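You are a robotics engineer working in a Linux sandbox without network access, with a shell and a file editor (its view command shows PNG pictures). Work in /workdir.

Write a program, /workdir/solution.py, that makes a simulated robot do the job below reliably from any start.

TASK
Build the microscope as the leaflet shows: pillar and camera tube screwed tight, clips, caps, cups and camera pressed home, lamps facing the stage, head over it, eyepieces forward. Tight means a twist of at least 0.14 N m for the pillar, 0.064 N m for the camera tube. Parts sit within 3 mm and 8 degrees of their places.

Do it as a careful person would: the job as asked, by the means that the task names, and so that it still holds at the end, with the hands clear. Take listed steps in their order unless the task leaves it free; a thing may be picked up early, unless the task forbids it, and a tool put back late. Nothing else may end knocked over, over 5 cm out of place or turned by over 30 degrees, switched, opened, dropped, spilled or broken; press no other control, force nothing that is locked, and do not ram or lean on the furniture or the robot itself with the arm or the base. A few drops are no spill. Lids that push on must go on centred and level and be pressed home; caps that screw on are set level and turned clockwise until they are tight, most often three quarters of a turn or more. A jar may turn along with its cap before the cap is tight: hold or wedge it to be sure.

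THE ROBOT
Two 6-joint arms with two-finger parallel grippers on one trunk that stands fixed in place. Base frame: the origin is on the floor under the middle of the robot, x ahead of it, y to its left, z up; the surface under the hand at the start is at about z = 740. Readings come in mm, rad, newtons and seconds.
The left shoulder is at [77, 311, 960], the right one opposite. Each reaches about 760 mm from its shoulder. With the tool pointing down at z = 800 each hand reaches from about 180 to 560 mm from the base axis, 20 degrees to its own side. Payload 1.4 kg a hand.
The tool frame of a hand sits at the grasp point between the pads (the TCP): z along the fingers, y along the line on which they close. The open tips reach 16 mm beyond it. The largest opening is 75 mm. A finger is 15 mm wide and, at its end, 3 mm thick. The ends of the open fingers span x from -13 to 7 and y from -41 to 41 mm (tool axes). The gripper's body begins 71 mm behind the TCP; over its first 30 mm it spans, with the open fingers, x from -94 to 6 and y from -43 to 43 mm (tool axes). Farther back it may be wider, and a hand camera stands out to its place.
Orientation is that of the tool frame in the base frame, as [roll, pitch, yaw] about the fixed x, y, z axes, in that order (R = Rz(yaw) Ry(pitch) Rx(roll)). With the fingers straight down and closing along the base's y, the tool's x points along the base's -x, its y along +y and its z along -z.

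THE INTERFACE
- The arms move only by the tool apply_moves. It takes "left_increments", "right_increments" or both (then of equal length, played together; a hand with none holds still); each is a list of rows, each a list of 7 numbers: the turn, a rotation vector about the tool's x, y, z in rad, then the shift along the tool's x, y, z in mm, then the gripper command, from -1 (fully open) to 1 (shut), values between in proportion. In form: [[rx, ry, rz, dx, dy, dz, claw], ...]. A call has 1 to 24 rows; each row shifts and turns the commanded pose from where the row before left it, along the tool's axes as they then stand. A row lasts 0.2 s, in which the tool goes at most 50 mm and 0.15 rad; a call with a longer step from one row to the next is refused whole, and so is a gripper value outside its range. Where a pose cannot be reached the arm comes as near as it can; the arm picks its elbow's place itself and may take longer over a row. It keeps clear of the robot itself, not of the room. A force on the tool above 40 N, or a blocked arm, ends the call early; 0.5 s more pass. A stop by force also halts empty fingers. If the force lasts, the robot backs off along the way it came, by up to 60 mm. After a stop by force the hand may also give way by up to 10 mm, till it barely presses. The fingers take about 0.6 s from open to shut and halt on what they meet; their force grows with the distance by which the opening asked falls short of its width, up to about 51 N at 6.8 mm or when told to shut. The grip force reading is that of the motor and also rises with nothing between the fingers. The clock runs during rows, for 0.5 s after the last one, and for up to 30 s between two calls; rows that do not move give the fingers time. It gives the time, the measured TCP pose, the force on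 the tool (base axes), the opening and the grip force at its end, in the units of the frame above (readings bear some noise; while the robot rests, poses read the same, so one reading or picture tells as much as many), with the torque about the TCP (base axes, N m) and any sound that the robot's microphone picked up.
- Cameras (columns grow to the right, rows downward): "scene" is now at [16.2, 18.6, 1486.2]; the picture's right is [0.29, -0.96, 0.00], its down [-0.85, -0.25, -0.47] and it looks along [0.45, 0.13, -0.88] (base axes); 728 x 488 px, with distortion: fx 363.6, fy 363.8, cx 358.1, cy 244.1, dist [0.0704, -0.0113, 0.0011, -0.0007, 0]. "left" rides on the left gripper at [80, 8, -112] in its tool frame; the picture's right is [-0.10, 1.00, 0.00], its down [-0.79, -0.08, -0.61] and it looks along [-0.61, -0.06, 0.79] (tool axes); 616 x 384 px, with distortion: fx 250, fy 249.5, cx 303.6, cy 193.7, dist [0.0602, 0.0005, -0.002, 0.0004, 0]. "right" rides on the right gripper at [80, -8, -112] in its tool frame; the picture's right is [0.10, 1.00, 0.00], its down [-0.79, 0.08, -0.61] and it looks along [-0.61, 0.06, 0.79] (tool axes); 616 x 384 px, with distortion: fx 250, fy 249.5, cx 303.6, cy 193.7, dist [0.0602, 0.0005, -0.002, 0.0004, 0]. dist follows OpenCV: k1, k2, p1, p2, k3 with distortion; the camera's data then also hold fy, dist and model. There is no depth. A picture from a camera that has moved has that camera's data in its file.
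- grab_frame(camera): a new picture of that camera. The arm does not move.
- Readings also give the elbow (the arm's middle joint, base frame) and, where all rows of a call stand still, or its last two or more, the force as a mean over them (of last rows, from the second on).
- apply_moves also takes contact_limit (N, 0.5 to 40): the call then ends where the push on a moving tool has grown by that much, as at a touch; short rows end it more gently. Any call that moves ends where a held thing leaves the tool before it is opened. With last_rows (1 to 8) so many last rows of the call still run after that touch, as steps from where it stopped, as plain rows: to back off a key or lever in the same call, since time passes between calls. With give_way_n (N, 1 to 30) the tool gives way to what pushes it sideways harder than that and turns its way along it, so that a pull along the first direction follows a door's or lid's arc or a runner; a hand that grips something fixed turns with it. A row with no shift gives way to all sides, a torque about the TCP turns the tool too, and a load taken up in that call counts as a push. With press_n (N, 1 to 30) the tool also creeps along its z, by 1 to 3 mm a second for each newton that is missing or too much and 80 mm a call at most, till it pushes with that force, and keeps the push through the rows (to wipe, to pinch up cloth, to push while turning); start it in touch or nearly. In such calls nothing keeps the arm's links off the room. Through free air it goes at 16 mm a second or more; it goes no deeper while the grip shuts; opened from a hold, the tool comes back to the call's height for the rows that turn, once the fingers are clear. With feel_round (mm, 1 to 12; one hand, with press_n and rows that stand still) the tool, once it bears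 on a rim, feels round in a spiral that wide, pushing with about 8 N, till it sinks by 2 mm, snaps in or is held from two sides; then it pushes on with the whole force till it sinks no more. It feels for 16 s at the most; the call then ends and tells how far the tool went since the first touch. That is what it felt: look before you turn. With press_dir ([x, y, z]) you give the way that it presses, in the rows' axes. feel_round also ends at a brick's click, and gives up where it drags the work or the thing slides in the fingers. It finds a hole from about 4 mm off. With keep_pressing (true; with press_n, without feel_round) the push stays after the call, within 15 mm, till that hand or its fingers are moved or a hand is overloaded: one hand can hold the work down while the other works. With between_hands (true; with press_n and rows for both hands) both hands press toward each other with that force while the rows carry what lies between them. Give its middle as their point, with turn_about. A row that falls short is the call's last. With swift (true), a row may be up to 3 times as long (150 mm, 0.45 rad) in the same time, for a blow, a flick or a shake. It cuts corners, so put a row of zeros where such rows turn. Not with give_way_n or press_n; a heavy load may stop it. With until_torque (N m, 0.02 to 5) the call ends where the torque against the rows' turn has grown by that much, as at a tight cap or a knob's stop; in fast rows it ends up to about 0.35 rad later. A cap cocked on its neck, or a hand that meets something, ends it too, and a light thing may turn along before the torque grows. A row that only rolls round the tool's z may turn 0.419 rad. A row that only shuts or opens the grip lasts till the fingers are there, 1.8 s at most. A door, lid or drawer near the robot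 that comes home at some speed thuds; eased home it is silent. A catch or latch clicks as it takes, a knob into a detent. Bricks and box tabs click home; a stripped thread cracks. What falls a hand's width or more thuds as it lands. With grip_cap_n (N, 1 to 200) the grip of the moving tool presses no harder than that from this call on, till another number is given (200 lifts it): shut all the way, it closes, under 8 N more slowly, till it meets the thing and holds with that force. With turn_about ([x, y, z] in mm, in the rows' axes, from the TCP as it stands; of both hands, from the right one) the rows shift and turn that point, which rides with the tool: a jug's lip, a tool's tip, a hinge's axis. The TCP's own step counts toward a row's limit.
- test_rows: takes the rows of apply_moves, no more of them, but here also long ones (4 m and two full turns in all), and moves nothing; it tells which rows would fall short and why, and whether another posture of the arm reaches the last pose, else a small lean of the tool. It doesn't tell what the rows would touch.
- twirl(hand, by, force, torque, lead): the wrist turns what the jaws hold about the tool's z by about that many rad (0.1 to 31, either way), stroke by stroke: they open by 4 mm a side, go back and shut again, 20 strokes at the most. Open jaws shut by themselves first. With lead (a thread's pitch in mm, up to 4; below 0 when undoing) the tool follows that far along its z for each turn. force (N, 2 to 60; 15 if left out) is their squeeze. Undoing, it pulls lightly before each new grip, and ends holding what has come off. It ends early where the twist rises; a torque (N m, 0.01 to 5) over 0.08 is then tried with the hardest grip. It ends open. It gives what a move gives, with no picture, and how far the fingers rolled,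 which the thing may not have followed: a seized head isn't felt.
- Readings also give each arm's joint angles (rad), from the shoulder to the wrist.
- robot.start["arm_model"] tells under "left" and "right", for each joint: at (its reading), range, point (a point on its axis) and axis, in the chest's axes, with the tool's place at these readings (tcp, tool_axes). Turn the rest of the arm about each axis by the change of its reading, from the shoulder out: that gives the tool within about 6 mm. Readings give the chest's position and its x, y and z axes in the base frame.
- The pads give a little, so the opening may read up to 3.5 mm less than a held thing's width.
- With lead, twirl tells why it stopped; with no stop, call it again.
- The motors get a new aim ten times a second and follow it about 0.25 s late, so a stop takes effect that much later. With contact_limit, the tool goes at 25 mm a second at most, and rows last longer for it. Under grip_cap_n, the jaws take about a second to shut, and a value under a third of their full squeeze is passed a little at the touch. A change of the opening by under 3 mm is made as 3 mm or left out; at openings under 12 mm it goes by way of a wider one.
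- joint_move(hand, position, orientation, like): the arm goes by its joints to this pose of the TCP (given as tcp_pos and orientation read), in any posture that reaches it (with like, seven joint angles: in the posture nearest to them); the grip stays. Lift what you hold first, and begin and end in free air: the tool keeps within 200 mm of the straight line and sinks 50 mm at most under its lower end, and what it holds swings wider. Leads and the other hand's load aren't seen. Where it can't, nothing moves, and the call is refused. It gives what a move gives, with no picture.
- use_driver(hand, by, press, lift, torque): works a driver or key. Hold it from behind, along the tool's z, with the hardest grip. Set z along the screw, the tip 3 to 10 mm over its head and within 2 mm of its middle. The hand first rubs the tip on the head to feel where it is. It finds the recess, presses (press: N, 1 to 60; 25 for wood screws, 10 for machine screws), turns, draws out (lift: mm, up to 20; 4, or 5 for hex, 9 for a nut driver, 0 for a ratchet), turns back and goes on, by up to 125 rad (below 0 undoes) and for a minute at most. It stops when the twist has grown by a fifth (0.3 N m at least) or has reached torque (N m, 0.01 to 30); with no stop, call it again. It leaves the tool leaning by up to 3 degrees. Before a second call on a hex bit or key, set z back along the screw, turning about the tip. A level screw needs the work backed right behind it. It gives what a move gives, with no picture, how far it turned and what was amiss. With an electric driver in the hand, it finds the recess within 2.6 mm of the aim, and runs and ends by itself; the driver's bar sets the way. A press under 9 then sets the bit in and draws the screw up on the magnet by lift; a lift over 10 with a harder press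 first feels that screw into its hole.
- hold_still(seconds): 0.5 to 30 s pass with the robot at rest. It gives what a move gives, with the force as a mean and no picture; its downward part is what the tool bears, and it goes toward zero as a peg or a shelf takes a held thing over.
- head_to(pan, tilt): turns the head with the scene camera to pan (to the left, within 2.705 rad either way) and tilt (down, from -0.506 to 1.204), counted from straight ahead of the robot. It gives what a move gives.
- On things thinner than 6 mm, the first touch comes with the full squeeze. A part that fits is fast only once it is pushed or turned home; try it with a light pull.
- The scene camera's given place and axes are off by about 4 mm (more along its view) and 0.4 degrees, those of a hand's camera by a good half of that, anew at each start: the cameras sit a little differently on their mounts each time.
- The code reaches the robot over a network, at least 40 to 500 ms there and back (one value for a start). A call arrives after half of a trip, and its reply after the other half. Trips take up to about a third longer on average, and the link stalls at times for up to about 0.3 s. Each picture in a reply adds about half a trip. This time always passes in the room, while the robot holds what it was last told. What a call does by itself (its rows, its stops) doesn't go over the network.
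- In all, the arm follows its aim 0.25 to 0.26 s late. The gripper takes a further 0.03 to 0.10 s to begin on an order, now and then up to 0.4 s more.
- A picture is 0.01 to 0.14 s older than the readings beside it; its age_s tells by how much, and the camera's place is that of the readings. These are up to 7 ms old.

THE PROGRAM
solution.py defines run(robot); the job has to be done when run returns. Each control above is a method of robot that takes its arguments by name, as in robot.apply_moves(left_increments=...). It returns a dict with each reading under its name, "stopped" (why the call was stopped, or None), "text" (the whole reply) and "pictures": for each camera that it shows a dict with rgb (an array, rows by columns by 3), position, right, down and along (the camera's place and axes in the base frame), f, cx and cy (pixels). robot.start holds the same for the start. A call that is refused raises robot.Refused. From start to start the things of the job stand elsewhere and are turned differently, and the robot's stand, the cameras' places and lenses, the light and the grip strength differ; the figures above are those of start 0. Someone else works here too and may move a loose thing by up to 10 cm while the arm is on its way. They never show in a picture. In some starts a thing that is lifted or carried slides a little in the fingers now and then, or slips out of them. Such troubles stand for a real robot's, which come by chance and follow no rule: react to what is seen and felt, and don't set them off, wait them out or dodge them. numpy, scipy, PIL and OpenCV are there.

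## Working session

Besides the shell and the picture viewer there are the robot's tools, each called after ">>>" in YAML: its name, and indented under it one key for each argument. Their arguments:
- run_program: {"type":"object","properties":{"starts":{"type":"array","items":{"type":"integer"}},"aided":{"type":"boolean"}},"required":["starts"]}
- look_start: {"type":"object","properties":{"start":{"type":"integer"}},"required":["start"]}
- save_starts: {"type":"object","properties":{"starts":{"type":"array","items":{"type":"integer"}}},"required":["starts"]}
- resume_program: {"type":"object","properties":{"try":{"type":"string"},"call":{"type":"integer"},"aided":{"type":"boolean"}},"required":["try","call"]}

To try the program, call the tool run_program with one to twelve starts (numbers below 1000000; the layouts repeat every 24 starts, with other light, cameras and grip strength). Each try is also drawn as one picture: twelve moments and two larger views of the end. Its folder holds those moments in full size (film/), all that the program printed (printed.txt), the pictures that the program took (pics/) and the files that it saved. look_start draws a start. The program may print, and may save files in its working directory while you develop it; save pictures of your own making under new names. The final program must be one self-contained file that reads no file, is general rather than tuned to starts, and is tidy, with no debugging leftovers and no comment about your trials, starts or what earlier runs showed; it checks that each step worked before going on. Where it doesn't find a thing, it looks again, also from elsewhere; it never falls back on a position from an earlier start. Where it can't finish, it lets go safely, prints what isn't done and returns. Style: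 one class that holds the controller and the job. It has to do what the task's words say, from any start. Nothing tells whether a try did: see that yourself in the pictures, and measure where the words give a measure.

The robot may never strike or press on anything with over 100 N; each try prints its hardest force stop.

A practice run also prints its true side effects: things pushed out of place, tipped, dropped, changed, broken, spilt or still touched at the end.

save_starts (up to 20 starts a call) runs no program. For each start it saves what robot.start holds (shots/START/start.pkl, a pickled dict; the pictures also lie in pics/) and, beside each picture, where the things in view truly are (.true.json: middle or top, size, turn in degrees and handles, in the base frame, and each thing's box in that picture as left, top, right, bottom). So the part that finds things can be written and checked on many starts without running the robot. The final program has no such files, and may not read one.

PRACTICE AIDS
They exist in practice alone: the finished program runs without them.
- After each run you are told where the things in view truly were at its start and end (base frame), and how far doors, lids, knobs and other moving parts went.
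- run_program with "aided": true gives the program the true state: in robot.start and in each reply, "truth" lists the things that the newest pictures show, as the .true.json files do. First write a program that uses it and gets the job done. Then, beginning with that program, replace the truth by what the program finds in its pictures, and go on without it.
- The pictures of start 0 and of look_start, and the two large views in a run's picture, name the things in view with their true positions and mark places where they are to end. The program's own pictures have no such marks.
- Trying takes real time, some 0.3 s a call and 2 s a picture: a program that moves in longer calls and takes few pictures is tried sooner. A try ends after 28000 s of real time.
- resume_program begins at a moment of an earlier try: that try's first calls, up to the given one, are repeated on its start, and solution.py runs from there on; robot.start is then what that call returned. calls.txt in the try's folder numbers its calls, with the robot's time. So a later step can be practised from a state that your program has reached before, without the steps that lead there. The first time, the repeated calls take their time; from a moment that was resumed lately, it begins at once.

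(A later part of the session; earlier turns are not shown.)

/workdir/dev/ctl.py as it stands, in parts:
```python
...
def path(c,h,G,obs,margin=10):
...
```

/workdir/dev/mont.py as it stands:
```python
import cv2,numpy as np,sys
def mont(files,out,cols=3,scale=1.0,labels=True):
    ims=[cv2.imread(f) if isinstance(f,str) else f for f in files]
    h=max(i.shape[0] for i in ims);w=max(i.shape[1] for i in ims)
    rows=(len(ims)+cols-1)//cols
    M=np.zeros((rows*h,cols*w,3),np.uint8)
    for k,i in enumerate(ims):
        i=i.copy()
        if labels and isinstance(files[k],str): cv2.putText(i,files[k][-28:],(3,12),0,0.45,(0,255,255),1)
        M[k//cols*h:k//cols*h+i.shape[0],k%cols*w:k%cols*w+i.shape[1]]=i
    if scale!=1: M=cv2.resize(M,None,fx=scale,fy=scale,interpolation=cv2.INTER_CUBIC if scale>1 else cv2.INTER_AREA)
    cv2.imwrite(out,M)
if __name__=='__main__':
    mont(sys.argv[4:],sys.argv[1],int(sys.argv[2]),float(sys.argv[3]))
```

```bash
cd /workdir && cat dev/lib.py dev/models.py && cat solution.py | head -120
```

```text
import glob,pickle,json,sys,time
_src=''.join(open(f).read() for f in sorted(glob.glob('/workdir/src/[a-z]_*.py')))
open('/workdir/tmp/_all.py','w').write(_src)
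exec(compile(_src,'/workdir/tmp/_all.py','exec'))
np.set_printoptions(precision=2,suppress=True,linewidth=200)
from mont import mont
def overlay(pic,camera,scene,idx=None,zoom=3,box=None,flip=True,size=None,alledges=False):
    pts=[]
    for i in (range(len(scene)) if idx is None else idx):
        if alledges:
            sh,po=scene[i]; seen=inverse(camera)@po; p,_,ex=sh.outline(inverse(seen)[:3,3]); p=apply(seen,p[ex]); p=p[p[:,2]>15]
            if len(p):
                far=np.linalg.norm(p,axis=1); p=p[cast(scene,camera,p/far[:,None])[0]>far-1.2]; pts+=[(u,(0,255,255)) for u in pic.project(p)]
            continue
        e=Edges(pic,camera,scene,i,3)
        if e.count:
            t,w=e.match(np.zeros(e.count),0.9)
            pts+=[(u,(0,255,0) if k>0.5*w0 else (0,0,255)) for u,k,w0 in zip(e.pixels,w,e.weight)]
    if box=='auto':
        P=np.array([u for u,_ in pts]) if pts else np.array([[0,0],[615,383.]]); c=(P.min(0)+P.max(0))/2; r=(P.max(0)-P.min(0)).max()/2+12
        box=(c[0]-r,c[1]-r,c[0]+r,c[1]+r); zoom=(size or 400)/(2*r)
    if box is None: box=(0,0,pic.width,pic.height)
    W,H=int(round((box[2]-box[0])*zoom)),int(round((box[3]-box[1])*zoom))
    M=np.array([[-zoom,0,zoom*box[2]],[0,-zoom,zoom*box[3]]],float) if flip else np.array([[zoom,0,-zoom*box[0]],[0,zoom,-zoom*box[1]]],float)
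    im=cv2.warpAffine(pic.rgb[...,::-1],M,(W,H),flags=cv2.INTER_CUBIC); im=(255*(im/255.)**0.75).astype(np.uint8)
    for u,c in pts:
        v=M[:,:2]@u+M[:,2]; cv2.circle(im,(int(v[0]*16),int(v[1]*16)),18,c,-1,cv2.LINE_AA,4)
    return im
def truth_pose(t,shape):
    R=rot([0,0,t['yaw']*DEG]); return frame(np.array(t['centre'])-R@shape.middle,R)
def alltruth(s):
    seen={}
    for c in ['scene','left','right']:
        for t in json.load(open(f'/workdir/shots/{s}/pics/000_{c}.true.json'))['things']: seen[(t['name'],tuple(t['centre']))]=t
    return list(seen.values())
def fitcam(pic,camera,scene,idx,sig=(10,10,10,.05,.05,.05),reach=24,search=True,rng=np.random.default_rng(0)):
    "camera pose from fixed things; returns camera, info, score"
    prior=camera; P=np.diag(1/np.array(sig,float)**2); H=P;sc=0
    for rch,sp in ([(reach,None)] if search else [])+[(10,(4,3,2)),(5,(2,1.4,1)),(3,(1,.8,.7))]:
        E=[(Edges(pic,camera,scene,i,rch),scene[i][1]) for i in idx]; E=[(e,p) for e,p in E if e.count>3]
        if not E: return camera,P,0
        if sp is None:
            J=np.vstack([-e.motion(camera,p)[1]@lever(p[:3,3]-camera[:3,3]) for e,p in E]); ns=np.cumsum([0]+[e.count for e,_ in E])
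            mu=np.zeros(6);L=np.diag(sig)
            for it in range(7):
                D=mu+rng.standard_normal((1500,6))@L.T; mv=D@J.T
                s=sum(e.score(mv[:,a:b])*e.count for (e,_),a,b in zip(E,ns,ns[1:]))/ns[-1]-0.004*np.einsum('ni,ij,nj->n',D,P,D)
                top=D[np.argsort(-s)[:25]]; mu=top[:5].mean(0); L=np.linalg.cholesky(np.cov(top.T)+np.diag(sig)**2*1e-4)
            camera=nudged(camera,mu); continue
        for s_ in sp:
            H=P.copy();g=P@difference(prior,camera);sc=0;n=0
            for e,p in E:
                m,J=e.motion(camera,p); J=-J@lever(p[:3,3]-camera[:3,3]); t,w=e.match(m,s_); sc+=w.sum();n+=e.weight.sum(); w=w/(s_*1.5)**2
                H+=J.T@(J*w[:,None]); g+=J.T@(w*(t-m))
            camera=nudged(camera,np.linalg.solve(H,g))
    return camera,H,sc/n
from lib import *
W,B,M=WHITE,BLACK,METAL
def base(p):
    h=p['h']
    def hole(x,y,R,r): return lathe([(R,h,B),(r,h-2,B),(r,h-10,B),(0,h-10,B)],(x,y,0))
    hs=[(s*p['cx'],p['cy'],p['cR'],2.2) for s in(1,-1)]+[(s*p['lx'],p['ly'],p['lR'],4.2) for s in (1,-1)]
    return Shape(block((-p['w'],-p['d'],0),(p['w'],p['d'],h),W,p['ro']),
      lathe([(p['sR'],h,B),(p['sR'],h-p['s1'],B),(p['sr'],h-p['s1'],W),(p['sr'],h-p['s2'],W),(p['sw'],h-p['s2'],CREAM),(0,h-p['s2'],CREAM)],(0,p['sy'],0)),
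      *[hole(*a) for a in hs],
      lathe([(p['bR'],h,W),(p['bR'],h+p['bh'],W),(p['st'],h+p['bh'],M),(p['st'],41,M),(0,41,M)],(0,p['by'],0)),
      bores=[(x,y,R) for x,y,R,_ in hs]+[(0,p['sy'],p['sR'])])
PB=dict(h=22,w=85,d=110,ro=1,cx=22,cy=10,cR=4.4,lx=64,ly=22,lR=6.3,sy=-30,sR=30.3,sr=20.1,sw=13.8,s1=4.2,s2=6,by=75,bR=18,bh=5,st=4.4)
def L(*pr,**k): return lathe(pr,**k)
def clip(p):
    return Shape(L((0,-p['pl'],M),(p['pr']-0.8,-p['pl'],M),(p['pr'],-p['pl']+1.5,M),(p['pr'],0,M),(p['r'],0,M),(p['r'],p['h']-1,M),(p['r']-1,p['h'],M),(0,p['h'],M)),
        block((-p['bw'],-p['bl'],p['z0']),(p['bw'],-p['r']+1,p['z0']+p['bt']),M),spacing=1.5)
PC=dict(pl=8,pr=2,r=5.5,h=15,bw=3.5,bl=38.5,z0=1,bt=1)
def lamp(p):
    pts=[(0,0,p['h']),(0,p['y1'],p['z1']),(0,p['y2'],p['z2']),(0,p['y3'],p['z3'])]
    ax=np.array([0,-np.cos(p['a']*DEG),-np.sin(p['a']*DEG)])
    return Shape(L((0,-p['pl'],M),(p['pr']-1,-p['pl'],M),(p['pr'],-p['pl']+1.5,M),(p['pr'],0,B),(p['r'],0,B),(p['r'],p['h']-p['c'],B),(p['r2'],p['h'],B),(0,p['h'],B)),
      *[rod(a,b,p['gr'],M) for a,b in zip(pts,pts[1:])],
      L((0,0,B),(p['h0'],0,B),(p['hr'],p['hc'],B),(p['hr'],p['hl'],B),(p['lr'],p['hl'],CREAM),(0,p['hl'],CREAM),at=(0,p['hy'],p['hz']),axis=ax),spacing=2)
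PL=dict(pl=10,pr=3.9,r=7,h=22,c=3,r2=5,y1=-2,z1=42,y2=-10,z2=56,y3=-21,z3=60,gr=3,h0=5,hr=8.5,hc=5,hl=20,lr=7,hy=-20,hz=59,a=50)
def tube(p): return Shape(L((0,10,B),(p['ri'],10,M),(p['ri'],0,M),(p['r'],0,M),(p['r'],p['z1'],B),(p['r'],p['z2'],M),(p['r'],p['z3']-1,M),(p['r']-1,p['z3'],M),(p['rt'],p['z3'],B),(p['rt'],p['h'],B),(0,p['h'],B)),spacing=2)
PT=dict(ri=10,r=15,z1=16,z2=29,z3=35,rt=10.5,h=40)
def eyepiece(p): return Shape(L((0,-p['bl'],M),(p['br'],-p['bl'],M),(p['br'],0,B),(p['r'],0,B),(p['r'],p['z1'],B),(p['r1'],p['z1'],B),(p['r1'],p['h']-1.5,B),(p['r2'],p['h'],B),(p['r3'],p['h'],W),(p['r4'],p['h'],B),(0,p['h'],B)),spacing=2)
PE=dict(bl=15,br=11.5,r=14.5,z1=26,r1=12.5,h=32,r2=11,r3=10,r4=7)
def cap(p): return Shape(L((0,8,B),(7,8,B),(7,0,B),(p['r'],0,B),(p['r'],p['z1'],B),(p['r1'],p['h'],B),(0,p['h'],B)),spacing=2)
PK=dict(r=13,z1=13,r1=10.5,h=16)
def cup(p): return Shape(L((p['ri'],0,B),(p['r'],0,B),(p['r1'],p['h'],B),(p['r2'],p['h'],B),(p['ri'],p['z1'],B),(p['ri'],0,B)),spacing=2)
PU=dict(r=17,r1=18,h=14,r2=12.5,ri=12.4,z1=8)
def cam(p): return Shape(block((-p['w'],-p['w'],p['z0']),(p['w'],p['w'],p['h']),BLUE,p['ro']),L((0,6,B),(10.5,6,B),(10.5,0,B),(p['r'],0,B),(p['r'],p['z0'],B)),L((p['d'],p['h']+.1,B),(0,p['h']+.1,B)),spacing=2)
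PM=dict(w=19,z0=8,h=36,ro=2,r=14,d=8)
def sleeve(p): return Shape(L((p['ri'],0,B),(p['r'],0,B),(p['r'],p['h'],B),(p['ri'],p['h'],B),(p['ri'],0,B)))
PS=dict(ri=11.5,r=16,h=70)
def disc(p,m): return Shape(L((0,0,m),(p['r'],0,m),(p['r'],p['h'],m),(0,p['h'],m)))
def pillar(p): return Shape(L((0,0,M),(p['r'],0,M),(p['r'],p['z1']-2,M),(p['r']-2,p['z1'],M),(p['rt'],p['z1'],M),(p['rt'],p['h'],M),(0,p['h'],M)))
PP=dict(r=11,z1=150,rt=6,h=158)
def arm(p):
    return Shape(L((p['ri'],0,W),(p['r'],0,W),(p['r'],p['h'],W),(p['ri'],p['h'],W),(p['ri'],0,W)),
      block((-p['w'],p['y1'],p['b0']),(p['w'],-13,p['b1']),W,1),block((-p['w2'],p['y2']+p['Ri']+2,p['n0']),(p['w2'],p['y1']+2,p['n1']),W,1),
      L((p['Ri'],p['R0'],W),(p['R'],p['R0'],W),(p['R'],p['R1'],W),(p['Ri'],p['R1'],W),(p['Ri'],p['R0'],W),at=(0,p['y2'],0)),
      L((0,-p['kl'],B),(p['kr']-1,-p['kl'],B),(p['kr'],1-p['kl'],B),(p['kr'],-p['w'],B),(p['kr'],p['w'],B),(p['kr'],p['kl']-1,B),(p['kr']-1,p['kl'],B),(0,p['kl'],B),at=(0,p['ky'],p['kz']),axis=X))
PA=dict(ri=11.5,r=21,h=46,w=17,y1=-56,b0=2,b1=44,w2=15,y2=-105,n0=0.2,n1=18,Ri=26,R=34,R0=0,R1=16,kl=30,kr=15,ky=-38,kz=23)
def head(p):
    t=p['t']*DEG; ax=np.array([0,-np.sin(t),np.cos(t)]); F=frame((0,p['py'],p['pz']),rot([p['t2']*DEG,0,0]))
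    return Shape(L((0,-p['ol'],B),(p['o0'],-p['ol'],B),(p['o1'],-p['oc'],B),(p['o1'],0,W),(p['f'],0,W),(p['f'],p['f1'],W),(p['g'],p['f1'],B),(p['g'],p['g1'],W),(p['g2'],p['g1'],W),(p['g2'],p['b0'],W)),
      block((-p['w'],p['y0'],p['b0']),(p['w'],p['y1'],p['b1']),W,p['ro']),
      block((-p['pw'],-p['pd'],-p['ph']),(p['pw'],p['pd'],0),W,p['ro'],F),
      L((p['nr'],p['b1'],M),(p['nr'],p['n1'],M),(p['ni'],p['n1'],B),(0,p['n1'],B),at=(0,p['ny'],0)),
      *[L((p['tr'],-p['tl'],B),(p['tr'],0,B),(p['ti'],0,B),(p['ti'],-20,B),(0,-20,B),at=(s*p['tx'],p['ty'],p['tz']),axis=ax) for s in(1,-1)])
PH=dict(t=30,t2=30,py=-38,pz=62,ol=30,o0=20,oc=20,o1=25,f=32,f1=6,g=29,g1=20,g2=30,b0=28,w=27,y0=-27,y1=27,b1=62,ro=3,pw=45,pd=17,ph=24,nr=9.5,n1=68,ni=7,ny=0,tr=15,tl=36,ti=12,tx=29,ty=-56,tz=86)
def tpose(t,sh,side=1):
    R=rot([0,0,t['yaw']*DEG])
    if t['tilt']>45: R=R@rot([0,side*np.pi/2,0])
    return frame(np.array(t['centre'])-R@sh.middle,R)
LL={r:pickle.load(open(f'/workdir/runs/{r}/log.pkl','rb')) for r in ('006_start2','006_start0')}
import sys,os,time,pickle
sys.path.insert(0,'/workdir/dev')
def run(robot):
    os.environ['X']='1'
    g={}
    import glob
    exec(''.join(open(f).read() for f in sorted(glob.glob('/workdir/src/[a-z]_*.py'))),g)
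    globals().update({k:v for k,v in g.items() if not k.startswith('__')})
    import json
    np.set_printoptions(precision=2,suppress=True,linewidth=200)
    S=int(os.getcwd().split('start')[-1])%24
    tr=[t for c in ('scene','left','right') for t in json.load(open(f'/workdir/shots/{S}/pics/000_{c}.true.json'))['things']]
    b=[t for t in tr if t['name']=='microscope base'][0]; Bp=frame([*b['centre'][:2],740],rot([0,0,b['yaw']*DEG]))
    log=[]; cmd={h:tool_pose(robot.start,h) for h in SIDE}; st={'r':robot.start}; grip={'left':1.,'right':1.}
    def rec(tag,h,r): st['r']=r; log.append(dict(tag=tag,h=h,cmd=cmd[h].copy(),r={k:v for k,v in r.items() if k!='pictures'}))
    def go(h,Gs,tag,**kw):
        rows=[]
        for G in Gs:
            D=inverse(cmd[h])@G; rows.append([*map(float,rotvec(D)),*map(float,D[:3,3]),grip[h]]); cmd[h]=G
        r=robot.apply_moves(**{h+'_increments':rows},**kw); rec(tag,h,r)
        if r['stopped'] or kw or 'reach' in r['text']: print(tag,r['stopped'],r['text'])
        return r
    def jgo(h,q,tag,step=0.06):
        q0=backward(h,cmd[h]); n=int(np.ceil(abs(q-q0).max()/step)) or 1
        P=[forward(h,q0+(q-q0)*(i+1)/n) for i in range(n)]
        for i in range(0,n,24): r=go(h,P[i:i+24],tag)
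        return r
    def jm(h,G):
        r=robot.joint_move(hand=h,position=list(map(float,G[:3,3])),orientation=list(map(float,Rotation.from_matrix(G[:3,:3]).as_euler('xyz')))); cmd[h]=G; rec('jm',h,r); print(r['text']); return r
    def tool(p,yaw=0,tilt=0,roll=0): return frame(p,spin(2,yaw)@spin(1,math.pi-tilt)@spin(2,roll))
    for h in SIDE: print(h,difference(forward(h,backward(h,cmd[h])),cmd[h]),backward(h,cmd[h]),robot.start[h+'_joint angles'])
    jm('right',tool([250,-400,1000],-0.4,0.2)); 
    h='left'; jm(h,tool([300,330,1000],0,0.2))
    for hh,G in (('left',tool([450,150,930],-0.3,0.1)),('left',tool([600,150,1000],-0.3,1.1,0.8)),('right',tool([420,-300,1000],0.3,0.5,-0.5))):
        q=backward(hh,G); jgo(hh,q,'go')
        seq=list(range(0,40,4))+list(range(40,-40,-4))+list(range(-40,10,2))
        for k in seq: go(hh,[forward(hh,q+k*1e-3*np.array([1,1,-1,1,1,1]))],'ramp')
        rec('hold',hh,robot.hold_still(seconds=2))
        rng=np.random.default_rng(0)
        for k in range(25): jgo(hh,q+rng.uniform(-1,1,6)*rng.choice([0.03,0.06])*[1,.7,.7,1,1,1],'rand',step=rng.choice([0.01,0.03,0.06]))
    jgo('right',backward('right',tool([250,-400,1000],-0.4,0.2)),'go')
    P=apply(Bp,[-45,-70,22])
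    for tilt in (0,0.6):
        jgo(h,backward(h,tool(P+[0,0,120],-0.3,tilt)),'go'); jgo(h,backward(h,tool(P+[0,0,40],-0.3,tilt)),'go')
        for d in list(range(35,-30,-5))+list(range(-30,45,10)):
            r=go(h,[tool(P+[0,0,d],-0.3,tilt)],'push')
            if r['stopped']: cmd[h]=tool_pose(r,h); break
        jgo(h,backward(h,tool(P+[0,0,40],-0.3,tilt)),'go')
        go(h,[tool(P+[0,0,0],-0.3,tilt)],'touch',contact_limit=5)
        cmd[h]=tool_pose(st['r'],h); kw=dict(press_dir=list(map(float,-cmd[h][2,:3]))) if tilt else {}
        for n in (5,15,28):
            go(h,[cmd[h]]*15,'press',press_n=n,**kw); rec('hold',h,robot.hold_still(seconds=0.5)); print(st['r']['text'])
        cmd[h]=tool_pose(st['r'],h); go(h,[shifted(cmd[h],[0,0,40])],'up'); jm(h,tool(P+[0,0,120],-0.3,tilt))
    pickle.dump(log,open('log.pkl','wb'))
```

View /workdir/start0/pics/000_scene.png

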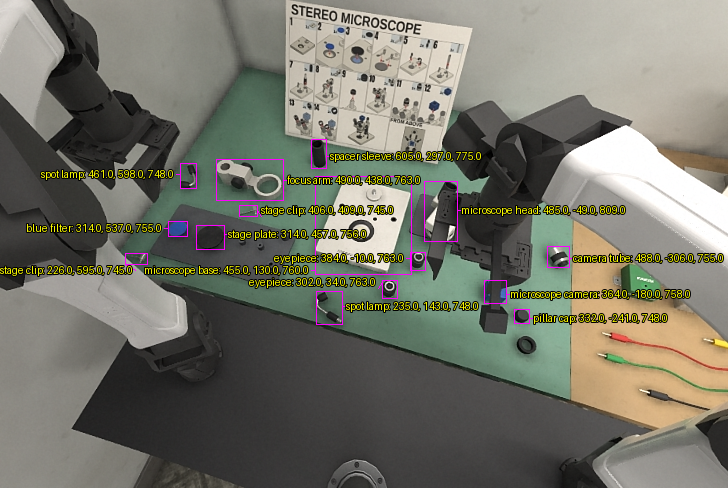

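```bash
cd /workdir && cat shots/0/pics/000_scene.true.json | head -c 2500; echo; cat dev/mont.py dev/t8.py dev/t12.py; ls runs/007_start23 runs/007_start23/pics | head -30; cat runs/007_start23/calls.txt | head -20
```

```text
{"time_s": 0.0, "things": [{"name": "microscope base", "centre": [455.0, 130.0, 760.0], "size": [170.0, 220.0, 41.0], "yaw": -91.0, "tilt": 0, "foot_top_z": [740.0, 781.0], "box": [315, 176, 411, 274]}, {"name": "blue filter", "centre": [314.0, 537.0, 755.0], "size": [40.0, 40.0, 3.0], "yaw": -90.0, "tilt": 0, "foot_top_z": [754.0, 757.0], "box": [168, 221, 187, 236]}, {"name": "stage plate", "centre": [314.0, 457.0, 756.0], "size": [60.0, 60.0, 5.0], "yaw": -90.0, "tilt": 0, "foot_top_z": [754.0, 759.0], "box": [196, 225, 224, 249]}, {"name": "spot lamp", "centre": [461.0, 598.0, 748.0], "size": [17.0, 44.0, 74.0], "yaw": 132.0, "tilt": 90, "foot_top_z": [739.0, 758.0], "box": [180, 163, 196, 188]}, {"name": "spot lamp", "centre": [235.0, 143.0, 748.0], "size": [17.0, 44.0, 74.0], "yaw": -15.0, "tilt": 90, "foot_top_z": [739.0, 758.0], "box": [316, 291, 342, 324]}, {"name": "spacer sleeve", "centre": [605.0, 297.0, 775.0], "size": [32.0, 32.0, 70.0], "yaw": -25.0, "tilt": 0, "foot_top_z": [740.0, 810.0], "box": [311, 139, 326, 168]}, {"name": "focus arm", "centre": [490.0, 438.0, 763.0], "size": [68.0, 161.0, 46.0], "yaw": -2.0, "tilt": 0, "foot_top_z": [740.0, 786.0], "box": [216, 159, 283, 200]}, {"name": "microscope head", "centre": [485.0, -49.0, 809.0], "size": [90.0, 102.0, 123.0], "yaw": 69.0, "tilt": 6, "foot_top_z": [742.0, 877.0], "box": [424, 181, 457, 241]}, {"name": "eyepiece", "centre": [302.0, 34.0, 763.0], "size": [29.0, 29.0, 47.0], "yaw": 71.0, "tilt": 0, "foot_top_z": [740.0, 787.0], "box": [382, 280, 397, 298]}, {"name": "eyepiece",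 "centre": [384.0, -10.0, 763.0], "size": [29.0, 29.0, 47.0], "yaw": -113.0, "tilt": 0, "foot_top_z": [740.0, 787.0], "box": [410, 252, 425, 270]}, {"name": "stage clip", "centre": [406.0, 409.0, 745.0], "size": [11.0, 44.0, 23.0], "yaw": 124.0, "tilt": 90, "foot_top_z": [738.0, 751.0], "box": [239, 205, 257, 216]}, {"name": "stage clip", "centre": [226.0, 595.0, 745.0], "size": [11.0, 44.0, 23.0], "yaw": 94.0, "tilt": 90, "foot_top_z": [738.0, 751.0], "box": [125, 253, 147, 264]}, {"name": "pillar", "centre": [528.0, -152.0, 824.0], "size": [22.0, 22.0, 158.0], "yaw": -92.0, "tilt": 0, "foot_top_z": [745.0, 903.0]}, {"name": "pillar cap", "centre": [332.0, -241.0, 748.0], "size": [26.0, 26.0, 16.0], "yaw": 20.0, "tilt": 0, "foot_top_z": [740.0, 756.0], "box": [514, 309, 529, 323]}, {"name": "camera tube", "centre": [488.0, -306.0, 755.0], "size": [30.0, 30.0, 40.0], "yaw": -148.0, "tilt": 90, "foot_top_z": 
import cv2,numpy as np,sys
def mont(files,out,cols=3,scale=1.0,labels=True):
    ims=[cv2.imread(f) if isinstance(f,str) else f for f in files]
    h=max(i.shape[0] for i in ims);w=max(i.shape[1] for i in ims)
    rows=(len(ims)+cols-1)//cols
    M=np.zeros((rows*h,cols*w,3),np.uint8)
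    for k,i in enumerate(ims):
        i=i.copy()
        if labels and isinstance(files[k],str): cv2.putText(i,files[k][-28:],(3,12),0,0.45,(0,255,255),1)
        M[k//cols*h:k//cols*h+i.shape[0],k%cols*w:k%cols*w+i.shape[1]]=i
    if scale!=1: M=cv2.resize(M,None,fx=scale,fy=scale,interpolation=cv2.INTER_CUBIC if scale>1 else cv2.INTER_AREA)
    cv2.imwrite(out,M)
if __name__=='__main__':
    mont(sys.argv[4:],sys.argv[1],int(sys.argv[2]),float(sys.argv[3]))
from models import *
from geo import Arm,pose_of
from scipy.optimize import least_squares
exec('def grav'+open('dev/t3.py').read().split('def grav')[1].split('for run in LL')[0])
B=base({**PB,'ro':0}); out={}
for run in ['007_start23','007_start11','007_start9']:
  L=pickle.load(open(f'runs/{run}/log.pkl','rb')); s=int(run.split('start')[1]); st=pickle.load(open(f'shots/{s}/start.pkl','rb'))
  t=[t for t in alltruth(s) if t['name']=='microscope base'][0]; po=frame([*t['centre'][:2],740],rot([0,0,t['yaw']*DEG]))
  for h in('left','right'):
    a=Arm(st['arm_model'][h]); V=[]; mount=inverse(pose_of(st,h))@Picture(st['pictures'][h]).read
    def rd(e):
        q=np.array(e['r'][h+'_joint angles'])[[0,1,3,4,5,6]]; Tr=Picture(e['pic']).read@inverse(mount); q,_=a.ik(Tr,q); return q,Tr,grav(a,q)
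    for i,e in enumerate(L):
        if e['cam']==h and e['tag']=='base':
            pic=Picture(e['pic']); best=max((fitcam(pic,pic.read,[(B,po)],[0],sig=(15,15,10,.05,.05,.05),reach=40,rng=np.random.default_rng(k)) for k in range(4)),key=lambda r:r[2])
            print(run,h,i,round(best[2],2),difference(best[0],pic.read)*[1,1,1,57,57,57])
            if best[2]>0.5: V.append((*rd(e),best[0]))
    def pred(x,q,Tr,g):
        Tp=a.fk(q+x[:6]+x[6:12]*g)@inverse(a.fk(q))@Tr@frame(x[12:15],rot(x[15:18]))
        return nudged(frame([460,50,760]),x[18:24])@frame([-460,-50,-760])@Tp@mount
    sig=np.array([.02,.02,.02,.06,.03,.03]+[1e-6,.002,.003,.01,.01,1e-6]+[2]*3+[.005]*3+[20,20,20,.003,.003,.003]); w=np.array([1,1,1,250,250,250])/0.7
    r=least_squares(lambda y:np.concatenate([difference(v[3],pred(y*sig,*v[:3]))*w for v in V]+[y]),np.zeros(24),loss='soft_l1',f_scale=2); x=r.x*sig
    E=np.array([difference(v[3],pred(x,*v[:3])) for v in V]); print(run,h,np.sqrt((E**2).mean(0))*[1,1,1,57,57,57],x[:6]/DEG,x[7:11]*1000,x[18:21],x[21:]/DEG)
    for i,e in enumerate(L):
        if e['cam']==h: out[run,i]=pred(x,*rd(e))
pickle.dump(out,open('tmp/cams7.pkl','wb'))
from models import *
from ba import bundle
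def fing(p,s,w):
    sec=lambda z,xb,y0,y1:[(x,s*(w/2+y),z) for x in (p['xf'],xb) for y in (y0,y1)]
    return [solid(sec(p['z0'],p['b0'],p['i0'],p['t0'])+sec(p['z1'],p['b1'],p['i1'],p['t1']),HAND),solid(sec(p['z1'],p['b1'],p['i1'],p['t1'])+sec(p['z2'],p['b2'],p['i2'],p['t2'])+sec(-62,-55,p['i2']+1.1,p['t3']),HAND)]
def hand(p,w=75): return Shape(*fing(p,1,w),*fing(p,-1,w),block((-94,-43,-101),(6,43,-70),HAND),block((-2,-w/2-23,-68),(8.3,72-w/2,-60),HAND))
PF=dict(xf=7.5,z0=16.2,b0=-4,i0=0.01,t0=2,z1=-12,b1=-25,i1=0.1,t1=6,z2=-52,b2=-52,i2=3,t2=23.5,t3=23.6)
V=[]
for s in range(24):
    st=pickle.load(open(f'shots/{s}/start.pkl','rb'))
    for h in SIDE:
        pic=Picture(st['pictures'][h]); T=tool_pose(st,h)
        V.append(dict(pic=pic,cam=pic.read,pose=T,prior=(pic.read,np.diag(1/np.array([2,2,2,.005,.005,.005])**2)),h=h))
for v in V: v['cam']=fitcam(v['pic'],v['cam'],[(hand(PF),v['pose'])],[0],sig=(2,2,2,.005,.005,.005),reach=12)[0]
P=PF
for it in range(2): P=bundle(hand,P,[k for k in P if k not in('z0','i0','xf')],V,psig=2,bloom=False)
for h in SIDE:
    D=np.array([difference(inverse(v['pose'])@v['cam'],inverse(v['pose'])@v['pic'].read) for v in V if v['h']==h]); print(h,D.mean(0)*[1,1,1,57,57,57],D.std(0)*[1,1,1,57,57,57])
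    R=np.array([difference(inverse(v['pose'])@v['pic'].read,inverse(V[0]['pose'])@V[0]['pic'].read) for v in V if v['h']==h]); print('  read mount sd',R.std(0)*[1,1,1,57,57,57])
    R=np.array([difference(inverse(v['pose'])@v['cam'],inverse(V[0]['pose'])@V[0]['cam']) for v in V if v['h']==h]); print('  fit mount sd',R.std(0)*[1,1,1,57,57,57])
mont([overlay(V[i]['pic'],V[i]['cam'],[(hand(P),V[i]['pose'])],box=(90,140,520,384),zoom=2.1,alledges=True) for i in (3,8,11,20)],'tmp/a.png',2)
from t11 import tray,PT,CC
V=[]
PT.update(x1=180,y0=-70,y1=70,t=5,c1=70,c2=115,cy=12,l1=158,l2=158,ly1=52,ly2=-28,ch=19,lh=22)
for run in ('007_start23','007_start11','007_start9'):
    Lg=pickle.load(open(f'runs/{run}/log.pkl','rb')); t=[t for t in alltruth(int(run.split('start')[1])) if 'plate' in t['name']][0]; F=frame([*t['centre'][:2],740],rot([0,0,t['yaw']*DEG]))
    for i,e in enumerate(Lg):
        if e['tag']=='tray':
            pic=Picture(e['pic']); C=fitcam(pic,CC[run,i],[(tray(PT),F)],[0],sig=(4,4,2,.01,.01,.01),reach=20)[0]; V.append(dict(pic=pic,cam=C,pose=F,prior=(CC[run,i],np.diag(1/np.array([4,4,2,.008,.008,.008])**2)/4)))
P=bundle(tray,PT,[k for k in PT],V,psig=3,bloom=False)
runs/007_start23:
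calls.txt
film
film.png
log.pkl
pics
printed.txt
solution.py

runs/007_start23/pics:
000_left.json
000_left.png
000_right.json
000_right.png
000_scene.json
000_scene.png
003_scene.json
003_scene.png
007_right.json
007_right.png
010_right.json
010_right.png
012_right.json
012_right.png
016_right.json
016_right.png
019_right.json
019_right.png
021_right.json
021_right.png
1 2.7 s apply_moves
2 4.7 s apply_moves
3 4.7 s grab_frame
4 10.2 s apply_moves
5 13.7 s apply_moves
6 13.8 s grab_frame
7 17.6 s apply_moves
8 17.6 s grab_frame
9 20.2 s apply_moves
10 20.3 s grab_frame
11 25.9 s apply_moves
12 28.8 s apply_moves
13 28.9 s grab_frame
14 32.2 s apply_moves
15 32.2 s grab_frame
16 35.5 s apply_moves
17 35.5 s grab_frame
18 38.8 s apply_moves
19 38.9 s grab_frame
20 44.3 s apply_moves
```

```bash
cd /workdir && cat > dev/t13.py <<'E'
import pickle,glob
for r in sorted(glob.glob('runs/00[67]*/log.pkl')):
    L=pickle.load(open(r,'rb')); print(r,[(i,e['tag'][:8],e['cam'][0]) for i,e in enumerate(L)])
E
python dev/t13.py; ls runs/00[345]*/pics | head -60; cat dev/t11.py; cat dev/ba.py
```

```text
runs/006_start0/log.pkl [(0, 'scene', 's'), (1, 'blue fil', 'l'), (2, 'blue fil', 'l'), (3, 'blue fil', 'l'), (4, 'stage pl', 'l'), (5, 'stage pl', 'l'), (6, 'stage pl', 'l'), (7, 'spot lam', 'l'), (8, 'spot lam', 'l'), (9, 'spot lam', 'l'), (10, 'spot lam', 'l'), (11, 'spot lam', 'l'), (12, 'spot lam', 'l'), (13, 'spacer s', 'l'), (14, 'spacer s', 'l'), (15, 'spacer s', 'l'), (16, 'focus ar', 'l'), (17, 'focus ar', 'l'), (18, 'focus ar', 'l'), (19, 'focus ar', 'l'), (20, 'focus ar', 'l'), (21, 'focus ar', 'l'), (22, 'focus ar', 'l'), (23, 'stage cl', 'l'), (24, 'stage cl', 'l'), (25, 'stage cl', 'l'), (26, 'stage cl', 'l'), (27, 'stage cl', 'l'), (28, 'stage cl', 'l'), (29, 'base',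 'l'), (30, 'base', 'l'), (31, 'base', 'l'), (32, 'base', 'l'), (33, 'base', 'l'), (34, 'base', 'l'), (35, 'base', 'l'), (36, 'base', 'l'), (37, 'base', 'l'), (38, 'base', 'l'), (39, 'base', 'l'), (40, 'base', 'l'), (41, 'base', 'l'), (42, 'base', 'l'), (43, 'microsco', 'r'), (44, 'microsco', 'r'), (45, 'microsco', 'r'), (46, 'microsco', 'r'), (47, 'microsco', 'r'), (48, 'eyepiece', 'r'), (49, 'eyepiece', 'r'), (50, 'eyepiece', 'r'), (51, 'eyepiece', 'r'), (52, 'eyepiece', 'r'), (53, 'eyepiece', 'r'), (54, 'pillar', 'r'), (55, 'pillar', 'r'), (56, 'pillar', 'r'), (57, 'pillar c', 'r'), (58, 'pillar c', 'r'), (59, 'pillar c', 'r'), (60, 'camera t', 'r'), (61, 'camera t', 'r'), (62, 'camera t', 'r'), (63, 'microsco', 'r'), (64, 'microsco', 'r'), (65, 'microsco', 'r'), (66, 'base', 'r'), (67, 'base', 'r'), (68, 'base', 'r'), (69, 'base', 'r'), (70, 'base', 'r'), (71, 'base', 'r'), (72, 'base', 'r'), (73, 'base', 'r'), (74, 'base', 'r'), (75, 'base', 'r'), (76, 'base', 'r'), (77, 'base', 'r'), (78, 'base', 'r')]
runs/006_start2/log.pkl [(0, 'scene', 's'), (1, 'blue fil', 'l'), (2, 'blue fil', 'l'), (3, 'blue fil', 'l'), (4, 'stage pl', 'l'), (5, 'stage pl', 'l'), (6, 'stage pl', 'l'), (7, 'spacer s', 'l'), (8, 'spacer s', 'l'), (9, 'spacer s', 'l'), (10, 'focus ar', 'l'), (11, 'focus ar', 'l'), (12, 'focus ar', 'l'), (13, 'focus ar', 'l'), (14, 'focus ar', 'l'), (15, 'focus ar', 'l'), (16, 'focus ar', 'l'), (17, 'stage cl', 'l'), (18, 'stage cl', 'l'), (19, 'stage cl', 'l'), (20, 'camera t', 'l'), (21, 'camera t', 'l'), (22, 'camera t', 'l'), (23, 'base', 'l'), (24, 'base', 'l'), (25, 'base', 'l'), (26, 'base', 'l'), (27, 'base', 'l'), (28, 'base', 'l'), (29, 'base', 'l'), (30, 'base', 'l'), (31, 'base', 'l'), (32, 'base', 'l'), (33, 'base', 'l'), (34, 'base', 'l'), (35, 'base',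 'l'), (36, 'base', 'l'), (37, 'spot lam', 'r'), (38, 'spot lam', 'r'), (39, 'spot lam', 'r'), (40, 'spot lam', 'r'), (41, 'spot lam', 'r'), (42, 'spot lam', 'r'), (43, 'microsco', 'r'), (44, 'microsco', 'r'), (45, 'microsco', 'r'), (46, 'microsco', 'r'), (47, 'microsco', 'r'), (48, 'microsco', 'r'), (49, 'microsco', 'r'), (50, 'eyepiece', 'r'), (51, 'eyepiece', 'r'), (52, 'eyepiece', 'r'), (53, 'eyepiece', 'r'), (54, 'eyepiece', 'r'), (55, 'stage cl', 'r'), (56, 'stage cl', 'r'), (57, 'stage cl', 'r'), (58, 'pillar', 'r'), (59, 'pillar', 'r'), (60, 'pillar', 'r'), (61, 'pillar c', 'r'), (62, 'pillar c', 'r'), (63, 'pillar c', 'r'), (64, 'microsco', 'r'), (65, 'microsco', 'r'), (66, 'microsco', 'r'), (67, 'base', 'r'), (68, 'base', 'r'), (69, 'base', 'r'), (70, 'base', 'r'), (71, 'base', 'r'), (72, 'base', 'r'), (73, 'base', 'r'), (74, 'base', 'r'), (75, 'base', 'r'), (76, 'base', 'r'), (77, 'base', 'r'), (78, 'base', 'r'), (79, 'base', 'r'), (80, 'base', 'r'), (81, 'cup', 'r'), (82, 'cup', 'r'), (83, 'cup', 'r')]
runs/007_start11/log.pkl [(0, 'scene', 's'), (1, 'base', 'r'), (2, 'base', 'r'), (3, 'base', 'r'), (4, 'base', 'r'), (5, 'base', 'r'), (6, 'base', 'r'), (7, 'microsco', 'r'), (8, 'base', 'l'), (9, 'base', 'l'), (10, 'base', 'l'), (11, 'base', 'l'), (12, 'base', 'l'), (13, 'base', 'l'), (14, 'tray', 'l'), (15, 'tray', 'l'), (16, 'tray', 'l'), (17, 'tray', 'l'), (18, 'tray', 'l')]
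runs/007_start23/log.pkl [(0, 'scene', 's'), (1, 'base', 'r'), (2, 'base', 'r'), (3, 'base', 'r'), (4, 'base', 'r'), (5, 'base', 'r'), (6, 'base', 'r'), (7, 'microsco', 'r'), (8, 'microsco', 'r'), (9, 'microsco', 'r'), (10, 'microsco', 'r'), (11, 'microsco', 'r'), (12, 'microsco', 'r'), (13, 'microsco', 'r'), (14, 'microsco', 'r'), (15, 'microsco', 'r'), (16, 'microsco', 'r'), (17, 'base', 'l'), (18, 'base', 'l'), (19, 'base', 'l'), (20, 'base', 'l'), (21, 'base', 'l'), (22, 'base', 'l'), (23, 'tray', 'l'), (24, 'tray', 'l'), (25, 'tray', 'l'), (26, 'tray', 'l'), (27, 'tray', 'l'), (28, 'grip', 'l'), (29, 'grip', 'l'), (30, 'grip', 'l'), (31, 'grip', 'l'), (32, 'grip', 'l'), (33, 'grip', 'r'), (34, 'grip', 'r'), (35, 'grip', 'r'), (36, 'grip', 'r'), (37, 'grip', 'r'), (38, 'hand', 'l'), (39, 'hand', 'l'), (40, 'hand', 'l'), (41, 'hand', 'l')]
runs/007_start9/log.pkl [(0, 'scene', 's'), (1, 'base', 'r'), (2, 'base', 'r'), (3, 'base', 'r'), (4, 'base', 'r'), (5, 'base', 'r'), (6, 'base', 'r'), (7, 'microsco', 'r'), (8, 'microsco', 'r'), (9, 'microsco', 'r'), (10, 'microsco', 'r'), (11, 'microsco', 'r'), (12, 'microsco', 'r'), (13, 'microsco', 'r'), (14, 'microsco', 'r'), (15, 'microsco', 'r'), (16, 'microsco', 'r'), (17, 'base', 'l'), (18, 'base', 'l'), (19, 'base', 'l'), (20, 'base', 'l'), (21, 'base', 'l'), (22, 'base', 'l'), (23, 'tray', 'l'), (24, 'tray', 'l'), (25, 'tray', 'l'), (26, 'tray', 'l'), (27, 'tray', 'l')]
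runs/003_start2/pics:
000_left.json
000_left.png
000_right.json
000_right.png
000_scene.json
000_scene.png

runs/004_start2/pics:
000_left.json
000_left.png
000_right.json
000_right.png
000_scene.json
000_scene.png
004_left.json
004_left.png
007_left.json
007_left.png
009_left.json
009_left.png
011_left.json
011_left.png
014_left.json
014_left.png
016_left.json
016_left.png
018_left.json
018_left.png
020_left.json
020_left.png
023_left.json
023_left.png
025_left.json
025_left.png
027_left.json
027_left.png
029_left.json
029_left.png

runs/005_start2/pics:
000_left.json
000_left.png
000_right.json
000_right.png
000_scene.json
000_scene.png
052_left.json
052_left.png
053_left.json
053_left.png
054_left.json
054_left.png
055_left.json
055_left.png
057_left.json
057_left.png
059_left.json
059_left.png
062_left.json
from models import *
from ba import bundle
CC=pickle.load(open('tmp/cams7.pkl','rb')); T=TRAY
def tray(p):
    def post(x,y,r,ri,h): return L((r,p['t'],T),(r,h,T),(ri,h,B),(0,h,B),at=(x,y,0))
    return Shape(block((p['x0'],p['y0'],0),(p['x1'],p['y1'],p['t']),T),
      L((0,14,B),(30,14,B),(30,19,B),(0,19,B)),L((0,14,BLUE),(20,14,BLUE),(20,17,BLUE),(0,17,BLUE),at=(-80,0,0)),
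      post(p['c1'],p['cy'],6,3,p['ch']),post(p['c2'],p['cy'],6,3,p['ch']),post(p['l1'],p['ly1'],9,4.5,p['lh']),post(p['l2'],p['ly2'],9,4.5,p['lh']))
PT=dict(x0=-120,x1=175,y0=-65,y1=65,t=4,c1=65,c2=105,cy=5,ch=16,l1=150,l2=150,ly1=45,ly2=-25,lh=18)
def ortho(pic,C,F,z,xr,yr,s=2.5):
    gx,gy=np.meshgrid(np.arange(*xr,1/s),np.arange(yr[1],yr[0],-1/s)); P=apply(inverse(C)@F,np.stack([gx,gy,0*gx+z],-1))
    im=pic.sample(pic.project(P),pic.rgb[...,::-1].copy()); im=(255*np.clip(im/255.*1.5,0,1)**0.8).astype(np.uint8)
    for x in range(xr[0],xr[1],20): cv2.putText(im,str(x),(int((x-xr[0])*s)-8,22),0,0.35,(0,255,255),1); cv2.line(im,(int((x-xr[0])*s),0),(int((x-xr[0])*s),10),(0,255,255))
    for y in range(yr[0],yr[1],20): cv2.putText(im,str(y),(12,int((yr[1]-y)*s)+4),0,0.35,(0,255,255),1); cv2.line(im,(0,int((yr[1]-y)*s)),(10,int((yr[1]-y)*s)),(0,255,255))
    return im
if __name__=='__main__':
  ims=[]
  for run,ids in (('007_start23',(24,27)),('007_start11',(14,16)),('007_start9',(24,26))):
    Lg=pickle.load(open(f'runs/{run}/log.pkl','rb')); t=[t for t in alltruth(int(run.split('start')[1])) if 'plate' in t['name']][0]; F=frame([*t['centre'][:2],740],rot([0,0,t['yaw']*DEG]))
    for i in ids: ims.append(ortho(Picture(Lg[i]['pic']),CC[run,i],F,4,(-140,220),(-100,100)))
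  for run,ids in (('007_start23',(9,10)),):
    Lg=pickle.load(open(f'runs/{run}/log.pkl','rb')); t=[t for t in alltruth(int(run.split('start')[1])) if t['name']=='pillar'][0]; F=frame([*t['centre'][:2],740],rot([0,0,t['yaw']*DEG]))
    for i in ids: ims.append(ortho(Picture(Lg[i]['pic']),CC[run,i],F,4,(-220,140),(-100,100)))
  mont(ims,'tmp/a.png',2)
from lib import *
def bundle(build,P,free,views,iters=(2.5,2,1.5,1.2,1,.8,.8),psig=5,verbose=True,bloom=True):
    """views: dicts pic,cam,pose,[others],[prior (cam, 6x6 info)]; each camera is free. returns P"""
    P=dict(P);P0=dict(P);b=0
    for sp in iters:
        sh=build(P); var=[]
        for k in free:
            for h in (0.01,-0.01):
                s2=build({**P,k:P[k]+h})
                if all(len(getattr(s2,a))==len(getattr(sh,a)) for a in('rims','flanks','ridges')): break
            else: print('count mismatch',k); s2=sh
            var.append((s2,h))
        n=len(free)+1; S=np.eye(n)/psig**2; G=np.r_[[(P0[k]-P[k])/psig**2 for k in free],0]; keep=[];tot=0;cnt=0;res=[]
        if not bloom: S[-1,-1]=1e9
        for v in views:
            scene=[(sh,v['pose'])]+v.get('others',[]); C=v['cam']
            e=Edges(v['pic'],C,scene,0,int(3+2*sp))
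            if e.count<8: keep.append(None);continue
            m,J=e.motion(C,v['pose']); J=-J@lever(v['pose'][:3,3]-C[:3,3]); t,w=e.match(m,sp); tot+=w.sum();cnt+=e.weight.sum(); v['score']=w.sum()/e.weight.sum()
            res.append((w*t*t).sum())
            seen=inverse(C)@v['pose']; eye=inverse(seen)[:3,3]
            A=[((v['pic'].project(apply(seen,s2.outline(eye)[0][e.ids]))-e.pixels)*e.normals).sum(1)/h for s2,h in var]
            lum=lambda o:v['pic'].sample((e.pixels+o*e.normals)[None])[0].mean(1)
            l0,l1=lum(-2),lum(2); A=np.column_stack(A+[(l0-l1)/(l0+l1)]); A=np.clip(A,-8,8); t=t-b*A[:,-1]
            Cp,Pi=v.get('prior',(C,np.eye(6)*1e-6))
            H=Pi+J.T@(J*w[:,None]); g=Pi@difference(Cp,C)+J.T@(w*t); B=J.T@(A*w[:,None]); Hi=np.linalg.inv(H)
            S+=A.T@(A*w[:,None])-B.T@Hi@B; G+=A.T@(w*t)-B.T@Hi@g; keep.append((Hi,g,B)); v['H']=H
        d=np.linalg.solve(S,G); b+=d[-1]
        for k,x in zip(free,d): P[k]+=x
        for v,k in zip(views,keep):
            if k: v['cam']=nudged(v['cam'],k[0]@(k[1]-k[2]@d))
    sd=np.sqrt(np.diag(np.linalg.inv(S)))*0.5
    if verbose: print(' '.join(f"{k}={P[k]:.2f}({s:.2f})" for k,s in zip(free,sd)),'bloom %.2f score %.2f rms %.2f'%(b,tot/cnt,np.sqrt(sum(res)/tot)))
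    return P
```

```bash
cd /workdir && ls runs/005_start2/pics/*.png | tr '\n' ' '; python dev/mont.py tmp/a.png 4 0.6 $(ls runs/004_start2/pics/0[0-2][1-9]_left.png | head -8) $(ls runs/005_start2/pics/*left.png | tail -8)
```

```text
runs/005_start2/pics/000_left.png runs/005_start2/pics/000_right.png runs/005_start2/pics/000_scene.png runs/005_start2/pics/052_left.png runs/005_start2/pics/053_left.png runs/005_start2/pics/054_left.png runs/005_start2/pics/055_left.png runs/005_start2/pics/057_left.png runs/005_start2/pics/059_left.png runs/005_start2/pics/062_left.png runs/005_start2/pics/064_left.png runs/005_start2/pics/066_left.png 
```

View /workdir/tmp/a.png

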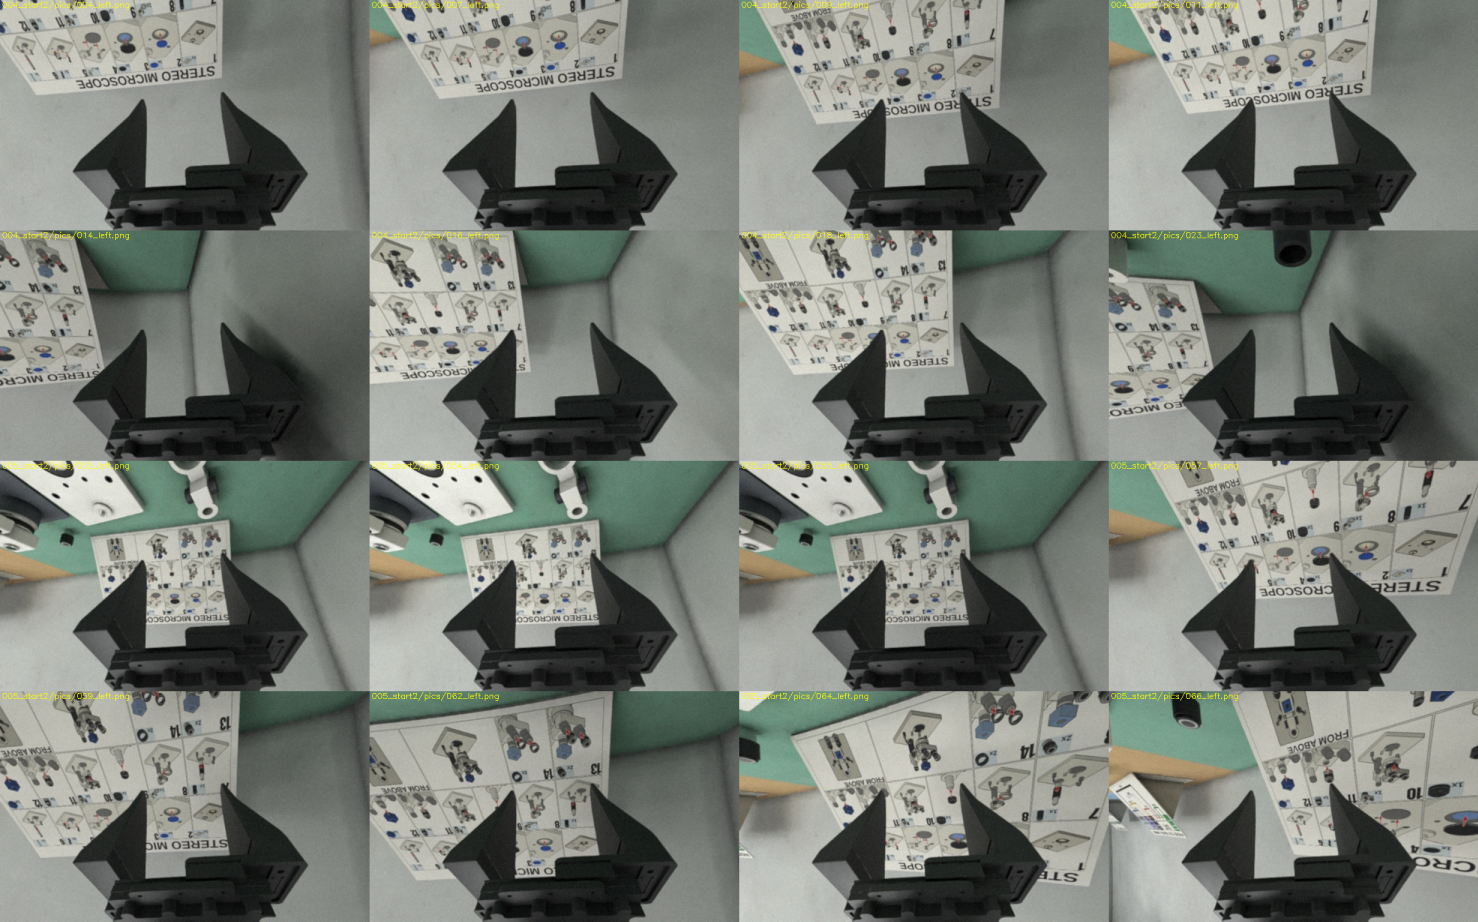

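```bash
cd /workdir && python - <<'E'
import cv2,numpy as np
a=cv2.imread('runs/005_start2/pics/064_left.png')[::-1,::-1]; b=cv2.imread('runs/005_start2/pics/066_left.png')[::-1,::-1]
a=cv2.resize(a[180:384,0:560],None,fx=2.6,fy=2.6,interpolation=cv2.INTER_CUBIC); b=cv2.resize(b[160:384,0:420],None,fx=3.4,fy=3.4,interpolation=cv2.INTER_CUBIC)
import sys; sys.path.insert(0,'dev')
from mont import mont
mont([a,b],'tmp/a.png',1)
E
```

```text
(no output)
```

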